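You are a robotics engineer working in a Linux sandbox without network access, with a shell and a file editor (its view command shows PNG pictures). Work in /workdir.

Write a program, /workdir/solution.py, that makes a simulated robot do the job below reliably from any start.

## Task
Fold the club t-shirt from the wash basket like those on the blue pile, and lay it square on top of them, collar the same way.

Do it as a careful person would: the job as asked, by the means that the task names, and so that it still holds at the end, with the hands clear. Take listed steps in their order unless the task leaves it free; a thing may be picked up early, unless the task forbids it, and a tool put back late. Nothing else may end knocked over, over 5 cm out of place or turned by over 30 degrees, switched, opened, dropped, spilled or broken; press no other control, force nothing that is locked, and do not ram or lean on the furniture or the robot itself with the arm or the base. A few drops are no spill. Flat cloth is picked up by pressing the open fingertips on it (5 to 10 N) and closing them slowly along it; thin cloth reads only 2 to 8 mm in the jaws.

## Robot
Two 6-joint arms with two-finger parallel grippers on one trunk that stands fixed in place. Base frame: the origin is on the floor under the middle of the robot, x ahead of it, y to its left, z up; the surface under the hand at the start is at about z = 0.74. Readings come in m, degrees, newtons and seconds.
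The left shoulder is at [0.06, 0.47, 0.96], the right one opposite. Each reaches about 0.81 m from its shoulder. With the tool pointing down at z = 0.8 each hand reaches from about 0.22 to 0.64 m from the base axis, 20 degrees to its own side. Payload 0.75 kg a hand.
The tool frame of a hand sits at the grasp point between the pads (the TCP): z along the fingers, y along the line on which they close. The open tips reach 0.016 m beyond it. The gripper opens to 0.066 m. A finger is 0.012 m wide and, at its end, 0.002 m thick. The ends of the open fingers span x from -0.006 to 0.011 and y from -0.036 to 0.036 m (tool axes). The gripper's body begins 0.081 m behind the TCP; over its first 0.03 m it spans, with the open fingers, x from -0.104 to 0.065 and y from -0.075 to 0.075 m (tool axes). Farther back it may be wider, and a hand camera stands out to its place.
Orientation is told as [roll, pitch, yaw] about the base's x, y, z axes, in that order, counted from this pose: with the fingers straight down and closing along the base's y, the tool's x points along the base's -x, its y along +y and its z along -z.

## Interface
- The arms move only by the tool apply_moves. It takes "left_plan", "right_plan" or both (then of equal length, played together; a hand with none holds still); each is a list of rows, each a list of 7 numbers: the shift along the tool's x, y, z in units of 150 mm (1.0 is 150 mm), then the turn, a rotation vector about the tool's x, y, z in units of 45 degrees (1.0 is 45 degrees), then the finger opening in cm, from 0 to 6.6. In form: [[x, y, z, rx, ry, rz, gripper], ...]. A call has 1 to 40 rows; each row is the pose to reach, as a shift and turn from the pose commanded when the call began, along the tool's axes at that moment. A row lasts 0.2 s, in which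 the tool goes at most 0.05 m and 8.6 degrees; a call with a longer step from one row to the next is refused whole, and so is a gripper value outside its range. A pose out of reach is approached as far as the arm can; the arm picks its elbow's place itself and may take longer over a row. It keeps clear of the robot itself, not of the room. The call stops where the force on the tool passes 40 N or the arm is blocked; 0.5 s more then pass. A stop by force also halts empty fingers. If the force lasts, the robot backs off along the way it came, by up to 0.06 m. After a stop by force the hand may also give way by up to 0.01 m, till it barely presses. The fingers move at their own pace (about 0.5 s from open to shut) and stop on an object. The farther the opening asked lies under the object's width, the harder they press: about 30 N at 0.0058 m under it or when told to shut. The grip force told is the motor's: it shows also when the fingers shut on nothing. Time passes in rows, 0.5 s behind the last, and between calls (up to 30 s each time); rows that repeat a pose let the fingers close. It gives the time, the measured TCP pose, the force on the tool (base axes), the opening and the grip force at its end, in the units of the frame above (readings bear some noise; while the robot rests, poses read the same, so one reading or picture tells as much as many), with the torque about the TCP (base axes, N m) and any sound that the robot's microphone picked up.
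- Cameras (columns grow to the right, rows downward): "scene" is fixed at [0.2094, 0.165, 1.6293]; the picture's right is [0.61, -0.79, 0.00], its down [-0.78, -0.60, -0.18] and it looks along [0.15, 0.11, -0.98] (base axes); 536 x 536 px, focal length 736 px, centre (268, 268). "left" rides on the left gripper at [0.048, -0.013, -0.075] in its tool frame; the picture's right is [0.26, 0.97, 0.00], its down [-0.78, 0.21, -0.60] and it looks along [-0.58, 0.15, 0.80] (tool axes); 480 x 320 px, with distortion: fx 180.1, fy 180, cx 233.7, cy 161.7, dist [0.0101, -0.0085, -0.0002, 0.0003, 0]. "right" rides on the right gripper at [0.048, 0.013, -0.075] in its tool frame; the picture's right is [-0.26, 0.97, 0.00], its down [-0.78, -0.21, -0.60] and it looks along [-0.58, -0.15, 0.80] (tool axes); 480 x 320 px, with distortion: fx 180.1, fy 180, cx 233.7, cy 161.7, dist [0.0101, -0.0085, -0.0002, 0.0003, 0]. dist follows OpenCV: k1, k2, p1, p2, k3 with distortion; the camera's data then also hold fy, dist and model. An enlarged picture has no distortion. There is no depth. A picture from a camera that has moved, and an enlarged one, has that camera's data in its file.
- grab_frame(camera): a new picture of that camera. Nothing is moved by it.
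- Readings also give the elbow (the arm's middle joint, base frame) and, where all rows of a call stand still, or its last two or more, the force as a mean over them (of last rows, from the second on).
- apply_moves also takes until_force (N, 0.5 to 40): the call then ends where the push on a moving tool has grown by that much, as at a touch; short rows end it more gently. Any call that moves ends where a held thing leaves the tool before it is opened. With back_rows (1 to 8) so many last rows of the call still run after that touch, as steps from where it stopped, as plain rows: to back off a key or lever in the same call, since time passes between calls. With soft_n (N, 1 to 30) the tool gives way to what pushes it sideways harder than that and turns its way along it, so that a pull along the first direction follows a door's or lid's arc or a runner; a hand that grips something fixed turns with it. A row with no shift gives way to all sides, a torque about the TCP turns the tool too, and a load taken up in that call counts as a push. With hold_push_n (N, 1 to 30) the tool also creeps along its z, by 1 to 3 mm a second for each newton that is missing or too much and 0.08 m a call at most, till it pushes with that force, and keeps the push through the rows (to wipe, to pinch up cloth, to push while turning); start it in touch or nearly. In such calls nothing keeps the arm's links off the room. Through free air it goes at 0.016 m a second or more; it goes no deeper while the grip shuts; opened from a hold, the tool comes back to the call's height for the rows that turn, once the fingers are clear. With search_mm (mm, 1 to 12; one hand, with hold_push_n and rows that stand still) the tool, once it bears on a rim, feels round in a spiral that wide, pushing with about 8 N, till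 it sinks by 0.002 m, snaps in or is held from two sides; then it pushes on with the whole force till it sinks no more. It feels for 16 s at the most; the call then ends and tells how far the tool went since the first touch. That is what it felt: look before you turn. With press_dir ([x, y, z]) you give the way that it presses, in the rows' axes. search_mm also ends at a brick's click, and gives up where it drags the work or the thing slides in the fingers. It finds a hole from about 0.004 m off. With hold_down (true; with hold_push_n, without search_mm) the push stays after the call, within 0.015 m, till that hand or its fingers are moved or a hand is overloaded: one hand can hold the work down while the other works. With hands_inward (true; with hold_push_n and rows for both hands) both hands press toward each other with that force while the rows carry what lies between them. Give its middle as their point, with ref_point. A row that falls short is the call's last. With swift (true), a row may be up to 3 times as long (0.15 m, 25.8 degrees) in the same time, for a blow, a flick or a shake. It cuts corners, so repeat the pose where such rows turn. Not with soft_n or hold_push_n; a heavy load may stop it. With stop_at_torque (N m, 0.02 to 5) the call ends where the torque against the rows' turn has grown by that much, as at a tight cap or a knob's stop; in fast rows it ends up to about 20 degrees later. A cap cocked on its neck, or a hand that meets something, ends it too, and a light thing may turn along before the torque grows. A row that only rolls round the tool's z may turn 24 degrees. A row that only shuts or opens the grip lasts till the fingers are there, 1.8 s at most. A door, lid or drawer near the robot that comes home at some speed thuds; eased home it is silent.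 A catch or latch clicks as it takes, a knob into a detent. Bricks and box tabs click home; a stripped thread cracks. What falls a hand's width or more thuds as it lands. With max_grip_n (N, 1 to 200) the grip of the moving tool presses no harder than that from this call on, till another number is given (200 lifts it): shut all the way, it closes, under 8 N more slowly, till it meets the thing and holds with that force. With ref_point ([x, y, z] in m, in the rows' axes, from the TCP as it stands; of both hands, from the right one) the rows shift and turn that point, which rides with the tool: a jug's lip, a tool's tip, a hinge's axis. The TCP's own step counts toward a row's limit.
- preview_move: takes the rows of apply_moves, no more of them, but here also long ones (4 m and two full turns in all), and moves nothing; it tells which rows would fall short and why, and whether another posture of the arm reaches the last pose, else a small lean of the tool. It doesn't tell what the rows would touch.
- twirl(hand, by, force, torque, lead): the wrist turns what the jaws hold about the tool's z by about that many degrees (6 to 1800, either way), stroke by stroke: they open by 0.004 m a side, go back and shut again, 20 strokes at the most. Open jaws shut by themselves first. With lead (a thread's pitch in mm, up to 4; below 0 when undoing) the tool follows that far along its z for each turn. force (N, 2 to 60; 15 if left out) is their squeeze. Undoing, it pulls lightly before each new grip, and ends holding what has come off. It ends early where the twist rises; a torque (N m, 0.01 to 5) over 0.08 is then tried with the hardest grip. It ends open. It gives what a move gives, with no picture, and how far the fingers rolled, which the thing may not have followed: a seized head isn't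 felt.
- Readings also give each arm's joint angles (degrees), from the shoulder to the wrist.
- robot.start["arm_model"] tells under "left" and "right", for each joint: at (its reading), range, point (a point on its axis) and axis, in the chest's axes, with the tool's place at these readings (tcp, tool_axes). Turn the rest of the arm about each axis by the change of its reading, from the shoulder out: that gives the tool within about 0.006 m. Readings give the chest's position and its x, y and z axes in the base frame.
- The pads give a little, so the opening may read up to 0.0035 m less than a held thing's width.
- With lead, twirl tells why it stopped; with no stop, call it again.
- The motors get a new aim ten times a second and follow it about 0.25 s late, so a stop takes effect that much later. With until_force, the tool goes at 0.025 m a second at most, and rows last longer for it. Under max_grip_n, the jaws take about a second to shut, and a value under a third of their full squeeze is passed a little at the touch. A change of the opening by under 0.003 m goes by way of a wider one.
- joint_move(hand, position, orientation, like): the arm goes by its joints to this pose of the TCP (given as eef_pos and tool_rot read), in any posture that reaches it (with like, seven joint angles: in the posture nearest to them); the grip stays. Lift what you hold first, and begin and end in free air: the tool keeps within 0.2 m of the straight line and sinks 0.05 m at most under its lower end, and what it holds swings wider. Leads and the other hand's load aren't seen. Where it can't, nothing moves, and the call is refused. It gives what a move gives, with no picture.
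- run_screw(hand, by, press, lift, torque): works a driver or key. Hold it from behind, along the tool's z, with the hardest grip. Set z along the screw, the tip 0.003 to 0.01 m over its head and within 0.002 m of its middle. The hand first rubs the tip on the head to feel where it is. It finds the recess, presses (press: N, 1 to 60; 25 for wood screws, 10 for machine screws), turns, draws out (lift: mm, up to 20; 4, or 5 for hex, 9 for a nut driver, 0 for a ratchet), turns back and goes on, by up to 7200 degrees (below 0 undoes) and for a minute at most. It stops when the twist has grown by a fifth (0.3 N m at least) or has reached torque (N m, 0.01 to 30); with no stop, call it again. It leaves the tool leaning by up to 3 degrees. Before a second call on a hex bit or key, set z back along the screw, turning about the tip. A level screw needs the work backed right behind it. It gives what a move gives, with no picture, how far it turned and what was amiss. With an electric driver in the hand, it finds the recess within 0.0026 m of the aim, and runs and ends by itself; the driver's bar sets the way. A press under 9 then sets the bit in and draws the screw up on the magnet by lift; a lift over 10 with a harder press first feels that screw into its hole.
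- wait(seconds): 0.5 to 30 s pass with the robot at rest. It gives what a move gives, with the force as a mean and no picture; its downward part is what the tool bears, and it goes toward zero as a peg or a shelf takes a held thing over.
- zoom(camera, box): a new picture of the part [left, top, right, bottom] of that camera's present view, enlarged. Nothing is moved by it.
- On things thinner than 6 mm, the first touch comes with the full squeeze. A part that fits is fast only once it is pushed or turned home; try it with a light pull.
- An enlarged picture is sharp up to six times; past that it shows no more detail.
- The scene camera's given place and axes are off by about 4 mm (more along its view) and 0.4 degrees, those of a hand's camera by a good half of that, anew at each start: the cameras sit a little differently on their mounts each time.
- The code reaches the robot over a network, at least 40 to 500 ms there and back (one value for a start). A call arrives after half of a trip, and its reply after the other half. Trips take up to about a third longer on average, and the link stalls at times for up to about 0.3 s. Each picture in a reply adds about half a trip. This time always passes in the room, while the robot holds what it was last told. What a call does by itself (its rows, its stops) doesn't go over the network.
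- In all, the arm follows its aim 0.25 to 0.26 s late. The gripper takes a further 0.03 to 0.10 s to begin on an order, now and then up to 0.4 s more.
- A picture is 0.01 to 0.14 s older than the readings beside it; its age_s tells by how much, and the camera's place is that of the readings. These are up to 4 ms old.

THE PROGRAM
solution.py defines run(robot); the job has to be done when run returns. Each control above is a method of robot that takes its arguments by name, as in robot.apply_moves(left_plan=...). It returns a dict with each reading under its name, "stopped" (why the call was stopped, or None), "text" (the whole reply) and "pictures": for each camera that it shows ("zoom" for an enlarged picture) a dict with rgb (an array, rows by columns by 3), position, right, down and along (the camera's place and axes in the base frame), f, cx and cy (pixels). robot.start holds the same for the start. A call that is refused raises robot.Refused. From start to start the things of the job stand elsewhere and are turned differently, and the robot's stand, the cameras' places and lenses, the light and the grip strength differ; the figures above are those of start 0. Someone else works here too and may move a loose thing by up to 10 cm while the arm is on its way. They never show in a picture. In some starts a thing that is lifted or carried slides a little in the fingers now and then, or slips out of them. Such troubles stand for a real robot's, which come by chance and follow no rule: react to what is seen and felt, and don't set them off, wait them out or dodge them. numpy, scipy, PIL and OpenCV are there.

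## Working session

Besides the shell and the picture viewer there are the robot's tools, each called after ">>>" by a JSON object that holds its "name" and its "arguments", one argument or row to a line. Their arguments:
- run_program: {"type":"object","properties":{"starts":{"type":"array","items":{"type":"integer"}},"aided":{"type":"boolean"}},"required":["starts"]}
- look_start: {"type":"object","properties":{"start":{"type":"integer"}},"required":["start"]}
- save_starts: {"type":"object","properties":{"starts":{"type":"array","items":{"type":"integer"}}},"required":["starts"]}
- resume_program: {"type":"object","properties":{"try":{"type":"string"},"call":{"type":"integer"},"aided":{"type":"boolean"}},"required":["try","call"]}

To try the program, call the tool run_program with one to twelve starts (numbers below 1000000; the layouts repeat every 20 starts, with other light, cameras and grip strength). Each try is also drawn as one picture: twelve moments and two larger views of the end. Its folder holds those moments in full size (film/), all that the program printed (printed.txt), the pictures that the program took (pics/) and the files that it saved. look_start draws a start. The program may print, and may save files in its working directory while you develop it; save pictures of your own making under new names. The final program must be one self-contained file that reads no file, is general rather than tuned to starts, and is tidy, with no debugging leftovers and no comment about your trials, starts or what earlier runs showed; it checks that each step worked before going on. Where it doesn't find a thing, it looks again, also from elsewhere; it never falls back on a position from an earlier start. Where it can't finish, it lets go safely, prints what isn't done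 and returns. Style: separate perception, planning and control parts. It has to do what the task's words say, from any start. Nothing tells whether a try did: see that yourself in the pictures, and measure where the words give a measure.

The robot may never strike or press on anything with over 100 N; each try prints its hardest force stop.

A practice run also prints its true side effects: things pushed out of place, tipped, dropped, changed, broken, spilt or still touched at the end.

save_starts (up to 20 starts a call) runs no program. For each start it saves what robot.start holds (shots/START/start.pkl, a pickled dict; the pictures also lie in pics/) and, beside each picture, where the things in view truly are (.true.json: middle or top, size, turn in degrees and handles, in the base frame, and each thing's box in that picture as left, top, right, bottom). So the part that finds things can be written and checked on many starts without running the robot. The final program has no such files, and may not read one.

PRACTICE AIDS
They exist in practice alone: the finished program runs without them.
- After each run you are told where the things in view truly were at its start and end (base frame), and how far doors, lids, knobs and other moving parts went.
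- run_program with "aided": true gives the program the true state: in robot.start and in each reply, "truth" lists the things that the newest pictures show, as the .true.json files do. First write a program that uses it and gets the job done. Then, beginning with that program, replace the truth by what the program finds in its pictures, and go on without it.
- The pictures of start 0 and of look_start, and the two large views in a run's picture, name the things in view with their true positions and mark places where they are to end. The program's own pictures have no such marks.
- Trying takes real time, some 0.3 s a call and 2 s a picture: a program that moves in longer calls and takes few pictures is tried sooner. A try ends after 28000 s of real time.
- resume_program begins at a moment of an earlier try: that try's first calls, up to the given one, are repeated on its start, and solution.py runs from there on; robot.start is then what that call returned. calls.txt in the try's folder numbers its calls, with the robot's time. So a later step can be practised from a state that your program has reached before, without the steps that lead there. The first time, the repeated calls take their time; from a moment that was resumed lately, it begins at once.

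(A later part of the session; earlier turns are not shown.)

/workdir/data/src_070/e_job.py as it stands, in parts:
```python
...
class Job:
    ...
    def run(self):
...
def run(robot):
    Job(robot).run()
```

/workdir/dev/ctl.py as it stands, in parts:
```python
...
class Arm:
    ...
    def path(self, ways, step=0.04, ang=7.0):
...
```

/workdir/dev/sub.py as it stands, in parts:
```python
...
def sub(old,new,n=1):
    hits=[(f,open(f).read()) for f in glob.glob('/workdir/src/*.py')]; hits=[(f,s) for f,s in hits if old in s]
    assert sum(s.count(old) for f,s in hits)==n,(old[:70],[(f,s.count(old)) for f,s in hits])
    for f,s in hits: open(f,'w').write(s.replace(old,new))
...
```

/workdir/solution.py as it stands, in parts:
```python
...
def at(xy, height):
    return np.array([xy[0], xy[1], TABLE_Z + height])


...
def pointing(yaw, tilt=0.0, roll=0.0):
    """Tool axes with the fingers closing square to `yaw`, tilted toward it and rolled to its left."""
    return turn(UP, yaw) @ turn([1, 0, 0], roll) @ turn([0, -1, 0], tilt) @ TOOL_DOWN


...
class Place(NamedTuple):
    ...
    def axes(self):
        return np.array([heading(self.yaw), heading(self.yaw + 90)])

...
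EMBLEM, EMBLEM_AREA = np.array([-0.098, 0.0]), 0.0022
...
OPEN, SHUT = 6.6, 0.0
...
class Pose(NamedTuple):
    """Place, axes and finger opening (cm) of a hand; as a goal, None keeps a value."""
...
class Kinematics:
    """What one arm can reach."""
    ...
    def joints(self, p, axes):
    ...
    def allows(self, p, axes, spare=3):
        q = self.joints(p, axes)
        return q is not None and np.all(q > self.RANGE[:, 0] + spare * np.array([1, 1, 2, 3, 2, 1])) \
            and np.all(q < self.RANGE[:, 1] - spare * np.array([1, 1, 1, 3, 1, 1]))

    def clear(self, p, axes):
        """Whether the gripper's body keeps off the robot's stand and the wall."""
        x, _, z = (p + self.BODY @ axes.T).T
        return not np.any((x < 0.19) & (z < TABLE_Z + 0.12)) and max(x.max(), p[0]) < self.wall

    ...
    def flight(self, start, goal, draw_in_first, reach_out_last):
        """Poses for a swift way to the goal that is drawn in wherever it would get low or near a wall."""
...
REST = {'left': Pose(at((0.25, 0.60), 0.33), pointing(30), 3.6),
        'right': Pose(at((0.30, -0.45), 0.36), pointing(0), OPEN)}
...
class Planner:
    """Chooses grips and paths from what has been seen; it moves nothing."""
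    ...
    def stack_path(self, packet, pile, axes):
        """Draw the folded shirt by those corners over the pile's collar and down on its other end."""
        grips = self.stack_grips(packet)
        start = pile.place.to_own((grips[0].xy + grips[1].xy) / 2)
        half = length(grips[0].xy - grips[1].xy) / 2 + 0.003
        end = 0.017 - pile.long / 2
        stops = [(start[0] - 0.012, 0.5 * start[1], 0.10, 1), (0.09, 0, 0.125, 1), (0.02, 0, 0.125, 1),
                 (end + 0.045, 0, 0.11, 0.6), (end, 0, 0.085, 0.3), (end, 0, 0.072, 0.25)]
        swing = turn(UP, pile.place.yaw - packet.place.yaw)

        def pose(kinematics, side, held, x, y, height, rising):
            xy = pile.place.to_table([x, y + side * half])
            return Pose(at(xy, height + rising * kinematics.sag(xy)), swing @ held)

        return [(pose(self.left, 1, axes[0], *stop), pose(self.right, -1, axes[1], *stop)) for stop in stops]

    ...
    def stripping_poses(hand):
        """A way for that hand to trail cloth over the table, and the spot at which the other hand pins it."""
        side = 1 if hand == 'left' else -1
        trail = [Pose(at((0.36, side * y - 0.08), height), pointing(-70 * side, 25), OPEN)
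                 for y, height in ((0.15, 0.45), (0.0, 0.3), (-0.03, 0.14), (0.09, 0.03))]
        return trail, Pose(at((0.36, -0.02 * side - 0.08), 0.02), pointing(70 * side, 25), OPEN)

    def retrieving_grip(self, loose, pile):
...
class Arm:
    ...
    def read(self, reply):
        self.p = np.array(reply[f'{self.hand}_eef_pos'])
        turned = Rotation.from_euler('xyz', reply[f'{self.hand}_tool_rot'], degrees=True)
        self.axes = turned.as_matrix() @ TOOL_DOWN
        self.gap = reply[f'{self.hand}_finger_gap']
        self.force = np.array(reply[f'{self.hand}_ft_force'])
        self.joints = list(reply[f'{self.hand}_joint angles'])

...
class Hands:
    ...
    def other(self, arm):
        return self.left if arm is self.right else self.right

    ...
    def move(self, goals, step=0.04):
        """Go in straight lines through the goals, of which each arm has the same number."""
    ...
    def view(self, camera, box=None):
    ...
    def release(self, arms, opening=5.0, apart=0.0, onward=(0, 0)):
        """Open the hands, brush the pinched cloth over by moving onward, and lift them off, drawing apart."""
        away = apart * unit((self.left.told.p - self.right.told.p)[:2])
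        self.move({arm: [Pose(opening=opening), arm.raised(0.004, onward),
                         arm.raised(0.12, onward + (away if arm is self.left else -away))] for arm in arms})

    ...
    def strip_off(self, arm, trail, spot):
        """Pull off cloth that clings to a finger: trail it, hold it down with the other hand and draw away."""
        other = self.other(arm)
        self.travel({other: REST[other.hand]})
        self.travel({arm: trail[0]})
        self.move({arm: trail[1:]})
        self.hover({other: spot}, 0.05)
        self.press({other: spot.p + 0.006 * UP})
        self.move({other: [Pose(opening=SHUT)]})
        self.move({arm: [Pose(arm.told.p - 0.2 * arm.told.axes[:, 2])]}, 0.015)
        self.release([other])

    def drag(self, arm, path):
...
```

View /tmp/m.png

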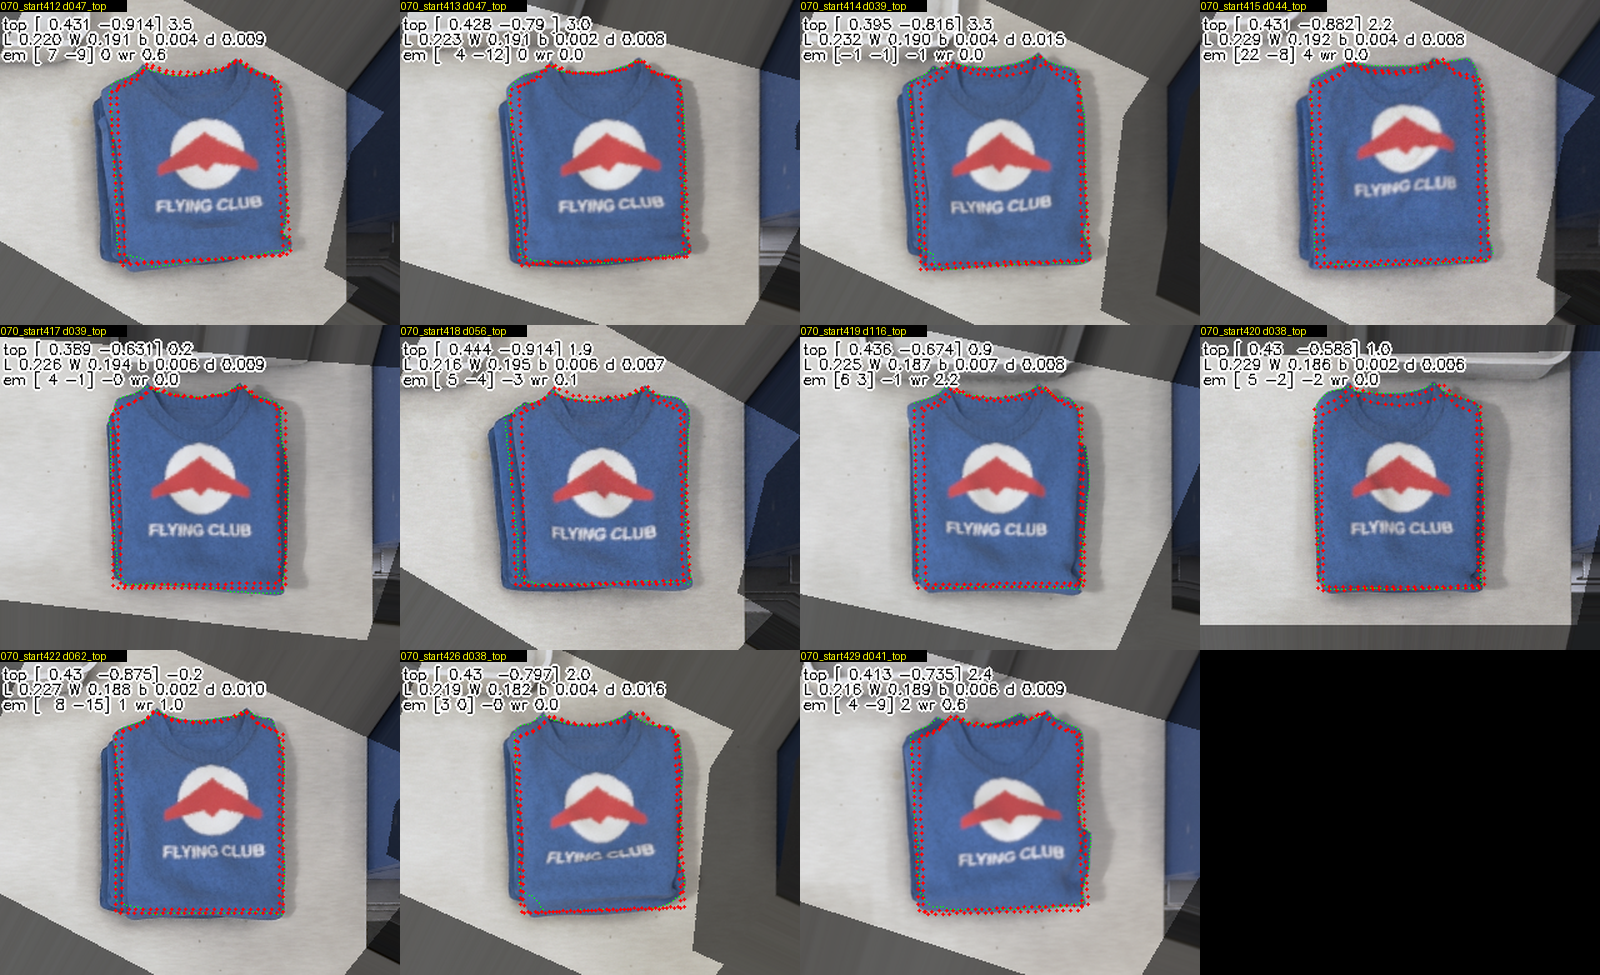

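View /tmp/m2.png

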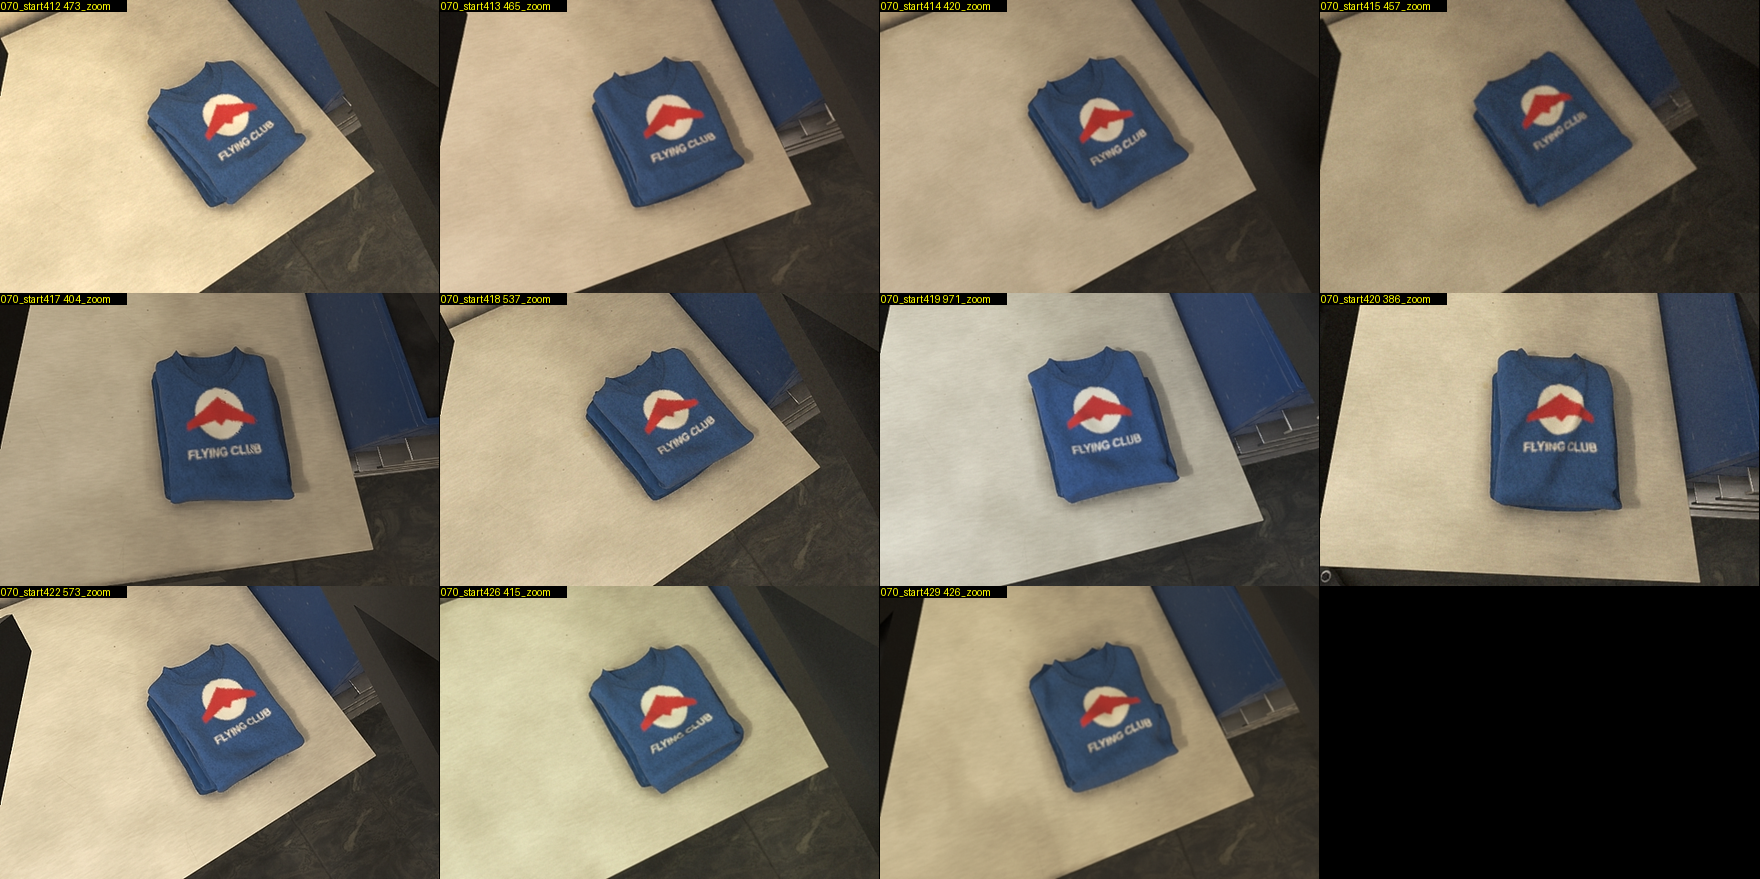

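```bash
cd /workdir && cat > /tmp/q.py <<'E'
import re,subprocess,numpy as np
rows=[]
for b in ('066','067','069','070'):
    out=subprocess.run(['python3','dev/sum.py',b],capture_output=True,text=True).stdout
    for line in out.splitlines():
        parts=line.split(' | ')
        last=None;pk=None
        for i,p in enumerate(parts):
            m=re.match(r'L (\.\d+) W (\.\d+).*em \[\s*(-?\d+)\s+(-?\d+)\]',p)
            if m: last=(float(m[1])*1000,int(m[3]),int(m[4]))
            if p.startswith('stack@') and pk is None: pk=last
            m=re.match(r'on pile \[\s*(-?\d+)\.\s+(-?\d+)\.\s*\]',p)
            if m and pk:
                rows.append((b,line[3:6],pk[0]+pk[1],pk[2],int(m[1]),int(m[2]),last[0]));pk=None
for r in rows: print(r)
a=np.array([r[2:] for r in rows if r[0] in('069','070')],float)
print(np.polyfit(a[:,0]-245,a[:,2],1),np.corrcoef(a[:,0],a[:,2])[0,1], np.polyfit(a[:,1],a[:,3],1))
E
python3 /tmp/q.py; grep -n -B22 -A3 "clung" runs/066_start283/log.txt | grep -v register | cut -c1-130; sed -n 248,256p runs/070_start416/calls.txt; cat src/z_debug.py | grep -n -A28 "def dbg_resume"; grep -n -A75 "^class Folded" src/b_perception.py
```

```text
('066', '281', 252.0, -6, 22, -6, 235.0)
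('066', '287', 241.0, 9, 6, 12, 223.0)
('066', '292', 262.0, 0, 30, -3, 233.0)
('066', '298', 253.0, -10, 18, -9, 225.0)
('067', '302', 245.0, -10, 15, -6, 218.0)
('067', '305', 251.0, 11, 13, 13, 227.0)
('067', '308', 243.0, 5, -4, 9, 216.0)
('067', '309', 241.0, -17, -5, -6, 226.0)
('067', '311', 245.0, -5, -2, 7, 211.0)
('067', '314', 246.0, 8, 5, 23, 223.0)
('067', '315', 243.0, -6, 5, 1, 219.0)
('067', '316', 246.0, -1, -5, 8, 211.0)
('067', '317', 248.0, 2, 1, 8, 217.0)
('067', '319', 246.0, 5, 10, 8, 221.0)
('069', '400', 249.0, 2, 2, 2, 215.0)
('069', '401', 250.0, 1, 4, 5, 220.0)
('069', '402', 245.0, -4, 0, -9, 218.0)
('069', '403', 241.0, -4, -12, 2, 203.0)
('069', '404', 243.0, -1, 1, 4, 213.0)
('069', '405', 250.0, 3, -2, 3, 220.0)
('069', '406', 245.0, 7, 9, 12, 218.0)
('069', '406', 242.0, -4, -3, 1, 212.0)
('069', '407', 244.0, 0, -1, -9, 216.0)
('069', '409', 247.0, -3, 2, -7, 222.0)
('069', '410', 256.0, 5, 18, 6, 225.0)
('069', '411', 241.0, 12, -10, 6, 202.0)
('070', '412', 244.0, -9, 3, -8, 210.0)
('070', '413', 252.0, -6, 8, -8, 218.0)
('070', '414', 244.0, 8, -5, 3, 219.0)
('070', '415', 262.0, -3, 27, -9, 222.0)
('070', '417', 249.0, -2, 3, -4, 221.0)
('070', '418', 241.0, 4, 3, -2, 215.0)
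('070', '419', 242.0, 7, 1, 17, 215.0)
('070', '419', 251.0, -1, 11, 0, 219.0)
('070', '420', 249.0, 0, 13, 2, 216.0)
('070', '422', 251.0, -14, 17, -14, 223.0)
('070', '426', 245.0, 0, -9, 2, 211.0)
('070', '429', 245.0, -8, -7, -1, 207.0)
[1.48196721 0.07773224] 0.8141882548868926 [0.9139607  0.13081696]
75-  118.5 r [ 0.091 -0.272  1.459] e[ 0  1 -5] F[-1 -1 -3] tilt 61 gap 66.0 q[ 82 -20  34  -1 106 148] t4
77-  121.6 r [ 0.126 -0.277  1.465] e[ 0  3 -3] F[0 0 3] tilt 63 gap 66.0 q[ 70 -19  33   2 104 136] t4
79-  125.1 r [ 0.216 -0.263  1.466] e[ 0  3 -4] F[0 1 3] tilt 65 gap 66.0 q[ 54 -15  34   0  96 162] t4
81-  128.5 r [ 0.309 -0.4    1.466] e[ 4  3 -4] F[0 1 2] tilt 65 gap 66.0 q[ 17 -14  33  -1  97 164] t3
83-  131.6 r [ 0.304 -0.556  1.466] e[ 3  5 -1] F[1 0 0] tilt 65 gap 66.0 q[-16 -13  30  -2  99 164] t3
85-  137.3 r [ 0.3  -0.45  1.1 ] e[ 4  3 -3] F[2 0 1] tilt 0 gap 66.0 q[  5 -21 104   0  98   6] t8
86-  139.7 l [0.36 0.07 1.19] e[-5 -2 -3] F[-1  2 -3] tilt 25 gap 66.0 q[ 50  21  38   8  98 -17] t8
87-  143.7 l [0.36 0.01 0.77] e[-4 -2 -8] F[ 1 -4  3] tilt 25 gap 66.0 q[ 55  42  90  15  26 -28] t17
88-  146.3 r [ 0.36 -0.1   0.88] e[-4 -7  0] F[0 0 0] tilt 25 gap 66.0 q[ 47  17 107  17  35 -35] t16
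89-  147.5 r [ 0.36 -0.1   0.81] e[-1 -4 -2] F[0 0 1] tilt 25 gap 66.0 q[ 47  26 109  24  24 -43] t9
90-  148.7 r [ 0.361 -0.096  0.784] e[-3 -9 -7] F[-1 -1  1] tilt 25 gap 66.0 q[ 47  30 109  28  21 -47] t9
91-  150.0 r [ 0.363 -0.091  0.771] e[-2 -8 -6] F[-1 -2  3] tilt 25 gap 66.0 q[ 47  33 108  29  19 -48] t9
92-  151.0 r [ 0.363 -0.091  0.768] e[-1 -7 -4] F[-2 -3  6] tilt 25 gap 66.0 q[ 47  33 108  30  19 -49] t7
93-  153.5 r [ 0.363 -0.091  0.768] e[-2 -4 -4] F[-1 -2  5] tilt 25 gap 10.6 q[ 47  33 108  30  19 -50] t24
94-  157.1 l [0.331 0.089 0.951] e[ -4   0 -14] F[ 2 -2 -1] tilt 25 gap 66.0 q[ 52  11 103  11  44 -26] t25
95-  159.9 r [ 0.363 -0.091  0.888] e[ -3  -6 -21] F[ 0  0 -2] tilt 25 gap 49.6 q[ 47  20 104  16  36 -34] t15
96:SETBACK the shirt clung to a finger
97-  160.9 l [0.331 0.089 0.961] e[ -6   3 -20] F[ 0  0 -1] tilt 25 gap 66.0 q[ 52  10 103  11  46 -25] t1
98-  162.7 l [0.331 0.089 1.081] e[ -3   0 -22] F[-1  0 -1] tilt 25 gap 66.0 q[ 51   6  85   8  67 -21] t1
99-  163.7 r [ 0.363 -0.091  0.898] e[ -4  -6 -21] F[ 0  0 -1] tilt 25 gap 49.6 q[ 47  19 104  15  38 -33] t1
248 458.1 s apply_moves
249 460.1 s apply_moves
250 462.8 s apply_moves
251 470.1 s apply_moves
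252 473.4 s apply_moves
253 474.9 s wait
254 475.4 s grab_frame
255 477.1 s apply_moves
256 478.6 s wait
113:def dbg_resume(job):
114-    if not RESUME: return None
115-    clock = job.hands.robot.start['clock']
116-    c, name, st, arms = min(_pickle.load(open(RESUME + '/states.pkl', 'rb')), key=lambda s: abs(s[0] - clock))
117-    log('resumed', clock, c, name); _dbg['clock'] = clock
118-    job.__dict__.update({k: _unplain(v) for k, v in st.items()})
119-    for a, (told, off) in zip(job.hands.arms, arms): a.told, a.table_offset = Pose(*told), off
120-    job.plan = Planner(job.hands.left.kinematics, job.hands.right.kinematics, job.table); _dbg['job'] = job
121-    job.pile_home = job.pile_home or job.pile.place
122-    for a in job.hands.arms: a.told_is_guess = 'top' not in st
123-    return getattr(job, {'fold_across': 'halve'}.get(name, name))
124-def dbg_predrag(job, strip):
125-    keep = dict(X); X.update(extra=0.17, stops=[(0, .03, .5), (-.02, .03, .5), (-.045, .03, .5)])
126-    try: return job.plan.half_fold(strip, job.pile)
127-    finally: X.update(keep)
591:class Folded:
592-    """A shirt that is folded to a rectangle: its middle, its size, and how neat it is."""
593-
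594-    def __init__(self, cloth, yaw=None):
595-        self.cloth, self.thickness = cloth, cloth.cover.thickness
596-        sides = cv2.minAreaRect(cloth.cells[::7].astype(np.float32))[1]
597-        if yaw is not None:
598-            sides = np.ptp(Place(cloth.centre, yaw).to_own(cloth.edge.points), axis=0)
599-        outline = folded_outline(max(sides), min(sides) - 0.01)
600-        places = [p for p in cloth.edge.candidates(outline) if yaw is None or abs(wrap(p.yaw - yaw)) < 45]
601-        self._measure(max(places, key=lambda p: cloth.edge.agreement(outline.placed(p)).mean(),
602-                          default=Place(cloth.centre, yaw)))
603-        for _ in range(2):
604-            self._measure(cloth.edge.snap(self.outline, self.neck, reaches=(0.03,) * 4))
605-        self._judge()
606-
607-    @property
608-    def neck(self):
609-        return self.place.shifted(self.long / 2 - COLLAR_X)
610-
611-    @property
612-    def outline(self):
613-        return folded_outline(self.long, self.wide)
614-
615-    def _measure(self, place):
616-        points = place.to_own(self.cloth.edge.points)
617-        normals = self.cloth.edge.normals @ place.axes.T
618-
619-        def side(direction):
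620-            facing = normals @ direction
621-            return np.median(points[facing >= min(0.85, facing.max())] @ direction)
622-
623-        top, bottom = points[:, 0].max(), -side([-1, 0])
624-        left, right = side([0, 1]), -side([0, -1])
625-        self.long, self.wide = max(top - bottom, 0.1), max(left - right, 0.05)
626-        self.place = place.shifted((top + bottom) / 2, (left + right) / 2)
627-
628-    def _judge(self):
629-        cover, points = self.cloth.cover, self.neck.to_own(self.cloth.edge.points)
630-        depths = depth_in(self.outline.points, points[points[:, 0] < -0.025])
631-        self.bulge, self.dent = -depths.min(initial=0), depths.max(initial=0)
632-        furrows = cover.patch.xy[cover.furrows()]
633-        from_neck = length(furrows - self.neck.xy)
634-        emblem = find_emblem(cover, self.neck.shifted(*EMBLEM), 0.3 if self.thickness == PACKET else 0.55)
635-        on_show = self.holds(furrows, -0.018) & (from_neck > 0.06) & (from_neck < 0.22) \
636-            & (np.abs((emblem or self.neck).to_own(furrows)[:, 1]) < 0.06)
637-        self.wrinkled = on_show.sum() * cover.patch.cell ** 2
638-        self.emblem = emblem and Place(self.neck.to_own(emblem.xy), emblem.yaw - self.place.yaw)
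639-
640-    def holds(self, xy, margin=0.0):
641-        half = np.array([self.long, self.wide]) / 2 + margin
642-        return (np.abs(self.place.to_own(xy)) <= half).all(-1)
643-
644-    def surroundings(self, margin):
645-        """The corners of a rectangle that leaves that margin round the shirt."""
646-        half = np.array([self.long, self.wide]) / 2 + margin
647-        return self.place.to_table(half * [(1, 1), (-1, 1), (-1, -1), (1, -1)])
648-
649-    def follow(self, view, table):
650-        """The shirt as it lies now, near its place and maybe touching another; None if it lost its shape."""
651-        cloths = find_cloths(view, table, self.thickness)
652-        emblem = cloths and self.emblem and find_emblem(cloths[0].cover, self.neck.shifted(*self.emblem.xy), 0.25)
653-        if not emblem:
654-            return None
655-        cloth = min(cloths, key=lambda cloth: cloth.distance(emblem.xy))
656-        neck = Place(emblem.xy, emblem.yaw - self.emblem.yaw).shifted(*-self.emblem.xy)
657-        guess = neck  #DBG
658-        neck = cloth.edge.snap(self.outline, neck, reaches=(0.01,) * 4)
659-        log('follow', neck.shifted(COLLAR_X - self.long / 2), guess.to_own(neck.xy), round(neck.yaw - guess.yaw, 1), cloth.edge.agreement(self.outline.placed(neck)).mean().round(2))  #DBG
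660-        if cloth.edge.agreement(self.outline.placed(neck)).mean() < 0.45:
661-            return None
662-        moved = copy(self)
663-        moved.cloth, moved.place = cloth, neck.shifted(COLLAR_X - self.long / 2)
664-        cloth.view = view  #DBG
665-        return moved
```

```bash
cd /workdir/dev && cat sub.py && cat > /tmp/p.py <<'E'
exec(open('sub.py').read())
sub('''        """Draw the folded shirt by those corners over the pile's collar and down on its other end."""
''','''        """Draw the folded shirt by those corners over the pile's collar and down on its other end.

        If it is longer than the pile, both ends share the surplus.
        """
''')
sub('''        end = 0.017 - pile.long / 2
''','''        surplus = packet.long + packet.emblem.xy[0] - EMBLEM[0] - pile.long - 0.016
        end = 0.017 - pile.long / 2 - np.clip(0.7 * surplus, 0, 0.011)
''')
sub('''        """A way for that hand to trail cloth over the table, and the spot at which the other hand pins it."""
        side = 1 if hand == 'left' else -1
        trail = [Pose(at((0.36, side * y - 0.08), height), pointing(-70 * side, 25), OPEN)
                 for y, height in ((0.15, 0.45), (0.0, 0.3), (-0.03, 0.14), (0.09, 0.03))]
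        return trail, Pose(at((0.36, -0.02 * side - 0.08), 0.02), pointing(70 * side, 25), OPEN)
''','''        """A way for that hand to trail cloth beyond the pile's lane, and the spot at which the other hand pins it."""
        side = 1 if hand == 'left' else -1
        trail = [Pose(at((0.57, side * y - 0.03), height), pointing(-70 * side, 35), 2.0)
                 for y, height in ((0.15, 0.5), (0.0, 0.3), (-0.05, 0.15), (0.07, 0.04))]
        return trail, Pose(at((0.57, -0.06 * side - 0.03), 0.02), pointing(70 * side, 35), OPEN)
''')
sub('''        self.move({arm: [Pose(arm.told.p - 0.2 * arm.told.axes[:, 2])]}, 0.015)
        self.release([other])
''','''        for _ in range(6 if other.holding else 2):
            self.move({arm: [Pose(arm.told.p - 0.075 * trail[-1].axes[:, 2], opening=OPEN)]}, 0.015)
            self.view('scene')  #DBG
        self.release([other])
''')
E
python3 -c "exec(open('/tmp/p.py').read())"; cd /workdir; python3 dev/build.py resume=runs/070_start416 clock=700 stop=spread; cat > /tmp/t.py <<'E'
import sys; sys.path.insert(0,'/workdir')
import solution as S, numpy as np
np.set_printoptions(precision=3,suppress=True)
for hand,oth in (('left','right'),('right','left')):
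    k,o=S.Kinematics(hand),S.Kinematics(oth); k.wall=o.wall=0.765
    trail,spot=S.Planner.stripping_poses(hand)
    fl=k.flight(S.REST[hand],trail[0],False,False)
    cur=fl[-1]; print(hand,len(fl))
    goals=trail[1:]+[S.Pose(trail[-1].p-0.075*i*trail[-1].axes[:,2]) for i in range(1,7)]
    for g in goals:
        cur=k.line(cur,g,10)[-1]
        print(cur.p, cur.axes[:,2], k.joints(cur.p,cur.axes).round(), k.clear(cur.p,cur.axes))
    for h in (0,0.05,0.12): print('pin',o.allows(spot.p+h*S.UP,spot.axes),o.joints(spot.p+h*S.UP,spot.axes))
E
python3 /tmp/t.py; grep -n -A14 "def dbg_step" src/z_debug.py
```

```text
import glob
def sub(old,new,n=1):
    hits=[(f,open(f).read()) for f in glob.glob('/workdir/src/*.py')]; hits=[(f,s) for f,s in hits if old in s]
    assert sum(s.count(old) for f,s in hits)==n,(old[:70],[(f,s.count(old)) for f,s in hits])
    for f,s in hits: open(f,'w').write(s.replace(old,new))
def between(a,b,new):
    hits=[(f,open(f).read()) for f in glob.glob('/workdir/src/*.py')]; hits=[(f,s) for f,s in hits if a in s]
    assert len(hits)==1 and hits[0][1].count(a)==1,(a,len(hits))
    f,s=hits[0]; i=s.index(a); j=s.index(b,i+1) if b else len(s); open(f,'w').write(s[:i]+new+s[j:])
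2111 lines
left 8
[ 0.57 -0.03  1.04] [ 0.49  -0.59  -0.641] [-43.  50.  28.  -7.  52.  24.] True
[ 0.57 -0.08  0.89] [ 0.488 -0.594 -0.639] [-46.  65.  28.  -6.  37.  22.] True
[0.57 0.04 0.78] [ 0.196 -0.539 -0.819] [-34.  61.  50. -29.  43.  53.] True
[0.555 0.08  0.841] [ 0.196 -0.539 -0.819] [-32.  47.  66. -31.  43.  57.] True
[0.541 0.121 0.903] [ 0.196 -0.539 -0.819] [-29.  35.  75. -31.  46.  59.] True
[0.526 0.161 0.964] [ 0.196 -0.539 -0.819] [-25.  25.  80. -31.  53.  59.] True
[0.511 0.202 1.026] [ 0.196 -0.539 -0.819] [-21.  17.  81. -30.  61.  58.] True
[0.496 0.242 1.087] [ 0.196 -0.539 -0.819] [-17.  11.  78. -29.  71.  58.] True
[0.482 0.283 1.149] [ 0.196 -0.539 -0.819] [-12.   7.  71. -29.  83.  57.] True
pin True [ 30.049  56.972  63.008  36.94   37.796 -65.173]
pin True [ 30.049  51.488  63.46   33.462  41.911 -60.647]
pin True [ 30.049  45.535  60.721  29.042  49.35  -54.342]
right 5
[ 0.57 -0.03  1.04] [ 0.345  0.536 -0.77 ] [ 37.  48.  27.  14.  68. -31.] True
[0.57 0.02 0.89] [ 0.298  0.527 -0.796] [ 41.  62.  28.  15.  55. -32.] True
[ 0.57 -0.1   0.78] [ 0.196  0.539 -0.819] [ 29.  54.  66.  37.  39. -65.] True
[ 0.555 -0.14   0.841] [ 0.196  0.539 -0.819] [ 26.  41.  77.  37.  41. -68.] True
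[ 0.541 -0.181  0.903] [ 0.196  0.539 -0.819] [ 22.  30.  84.  36.  47. -68.] True
[ 0.526 -0.221  0.964] [ 0.196  0.539 -0.819] [ 18.  21.  87.  34.  54. -67.] True
[ 0.511 -0.262  1.026] [ 0.196  0.539 -0.819] [ 14.  13.  86.  32.  63. -67.] True
[ 0.496 -0.302  1.087] [ 0.196  0.539 -0.819] [  9.   8.  81.  32.  74. -66.] True
[ 0.482 -0.343  1.149] [ 0.196  0.539 -0.819] [  3.   6.  73.  32.  87. -65.] True
pin True [-35.219  64.919  46.497 -28.987  42.466  51.866]
pin True [-35.219  59.65   47.109 -26.772  46.583  48.761]
pin True [-35.219  54.629  43.308 -23.675  54.571  43.897]
86:def dbg_step(job, step):
87-    clock = _dbg.get('clock', 0); _dbg['job'] = job
88-    log(f'STEP {step.__name__} at {clock}')
89-    st = {k: _plain(v) for k, v in job.__dict__.items() if k not in ('hands', 'plan')}
90-    _dbg.setdefault('states', []).append((clock, step.__name__, st, [(tuple(a.told), a.table_offset) for a in job.hands.arms]))
91-    _pickle.dump(_dbg['states'], open('states.pkl', 'wb'))
92-    _dbg['stop'] = _dbg.get('stop') or step.__name__ in STOP_BEFORE or clock > MAX_CLOCK and step.__name__ in ('spread', 'start_over')
93-    return _dbg['stop']
94-def dbg_watch(hands, path):
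95-    for pair in path:
96-        hands.move_both([pair], 0.03)
97-        for c in ('right', 'scene'): note_truth(hands.robot.grab_frame(camera=c))
98-        t = _dbg['truth']; log('   W', t['own_corners'], t['neck'], pile_text())
99-    return path[-1:] * 2 + [[p._replace(p=p.p - 0.001 * UP) for p in path[-1]]]
100-def dbg_side(hands):
```

>>> {"name": "resume_program", "arguments": {
  "try": "070_start416",
  "call": 251
}}

```text
start 416: the program ran to its end; ended at 888 s after 279 calls; force stops 0; side effects: none; picture: runs/071_start416/film.png
truly, at the start (base frame, m): blue club t-shirt middle [0.432, 0.124, 0.776], its own corners (two of the hem, then the upper outer ends) [[0.392, 0.109, 0.746], [0.431, 0.153, 0.745], [0.45, 0.214, 0.745], [0.44, 0.063, 0.745]], the middle of its top edge [0.476, 0.171, 0.769], 20% lying open; wash basket middle [0.424, 0.13, 0.77], turned -121.0 degrees
truly, at the end (base frame, m): blue club t-shirt middle [0.624, -0.176, 0.766], its own corners (two of the hem, then the upper outer ends) [[0.657, -0.136, 0.744], [0.712, -0.149, 0.779], [0.628, -0.142, 0.754], [0.663, -0.24, 0.741]], the middle of its top edge [0.62, -0.12, 0.745], 18% lying open
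inspect: stopped in row 4 (right hand): the arm was blocked; the commanded pose is now the measured 
inspect: the shirt clung to a finger
return_pile: the fingers rode up on the pile
return_pile: the fingers came down on something
return_pile: the fingers came down on something
return_pile: the fingers came down on something
return_pile: the fingers came down on something
return_pile: the fingers came down on something
return_pile: the fingers came down on something
return_pile: the fingers came down on something
return_pile: the fingers came down on something
tidy_up: the fingers came down on something
tidy_up: the fingers came down on something
```

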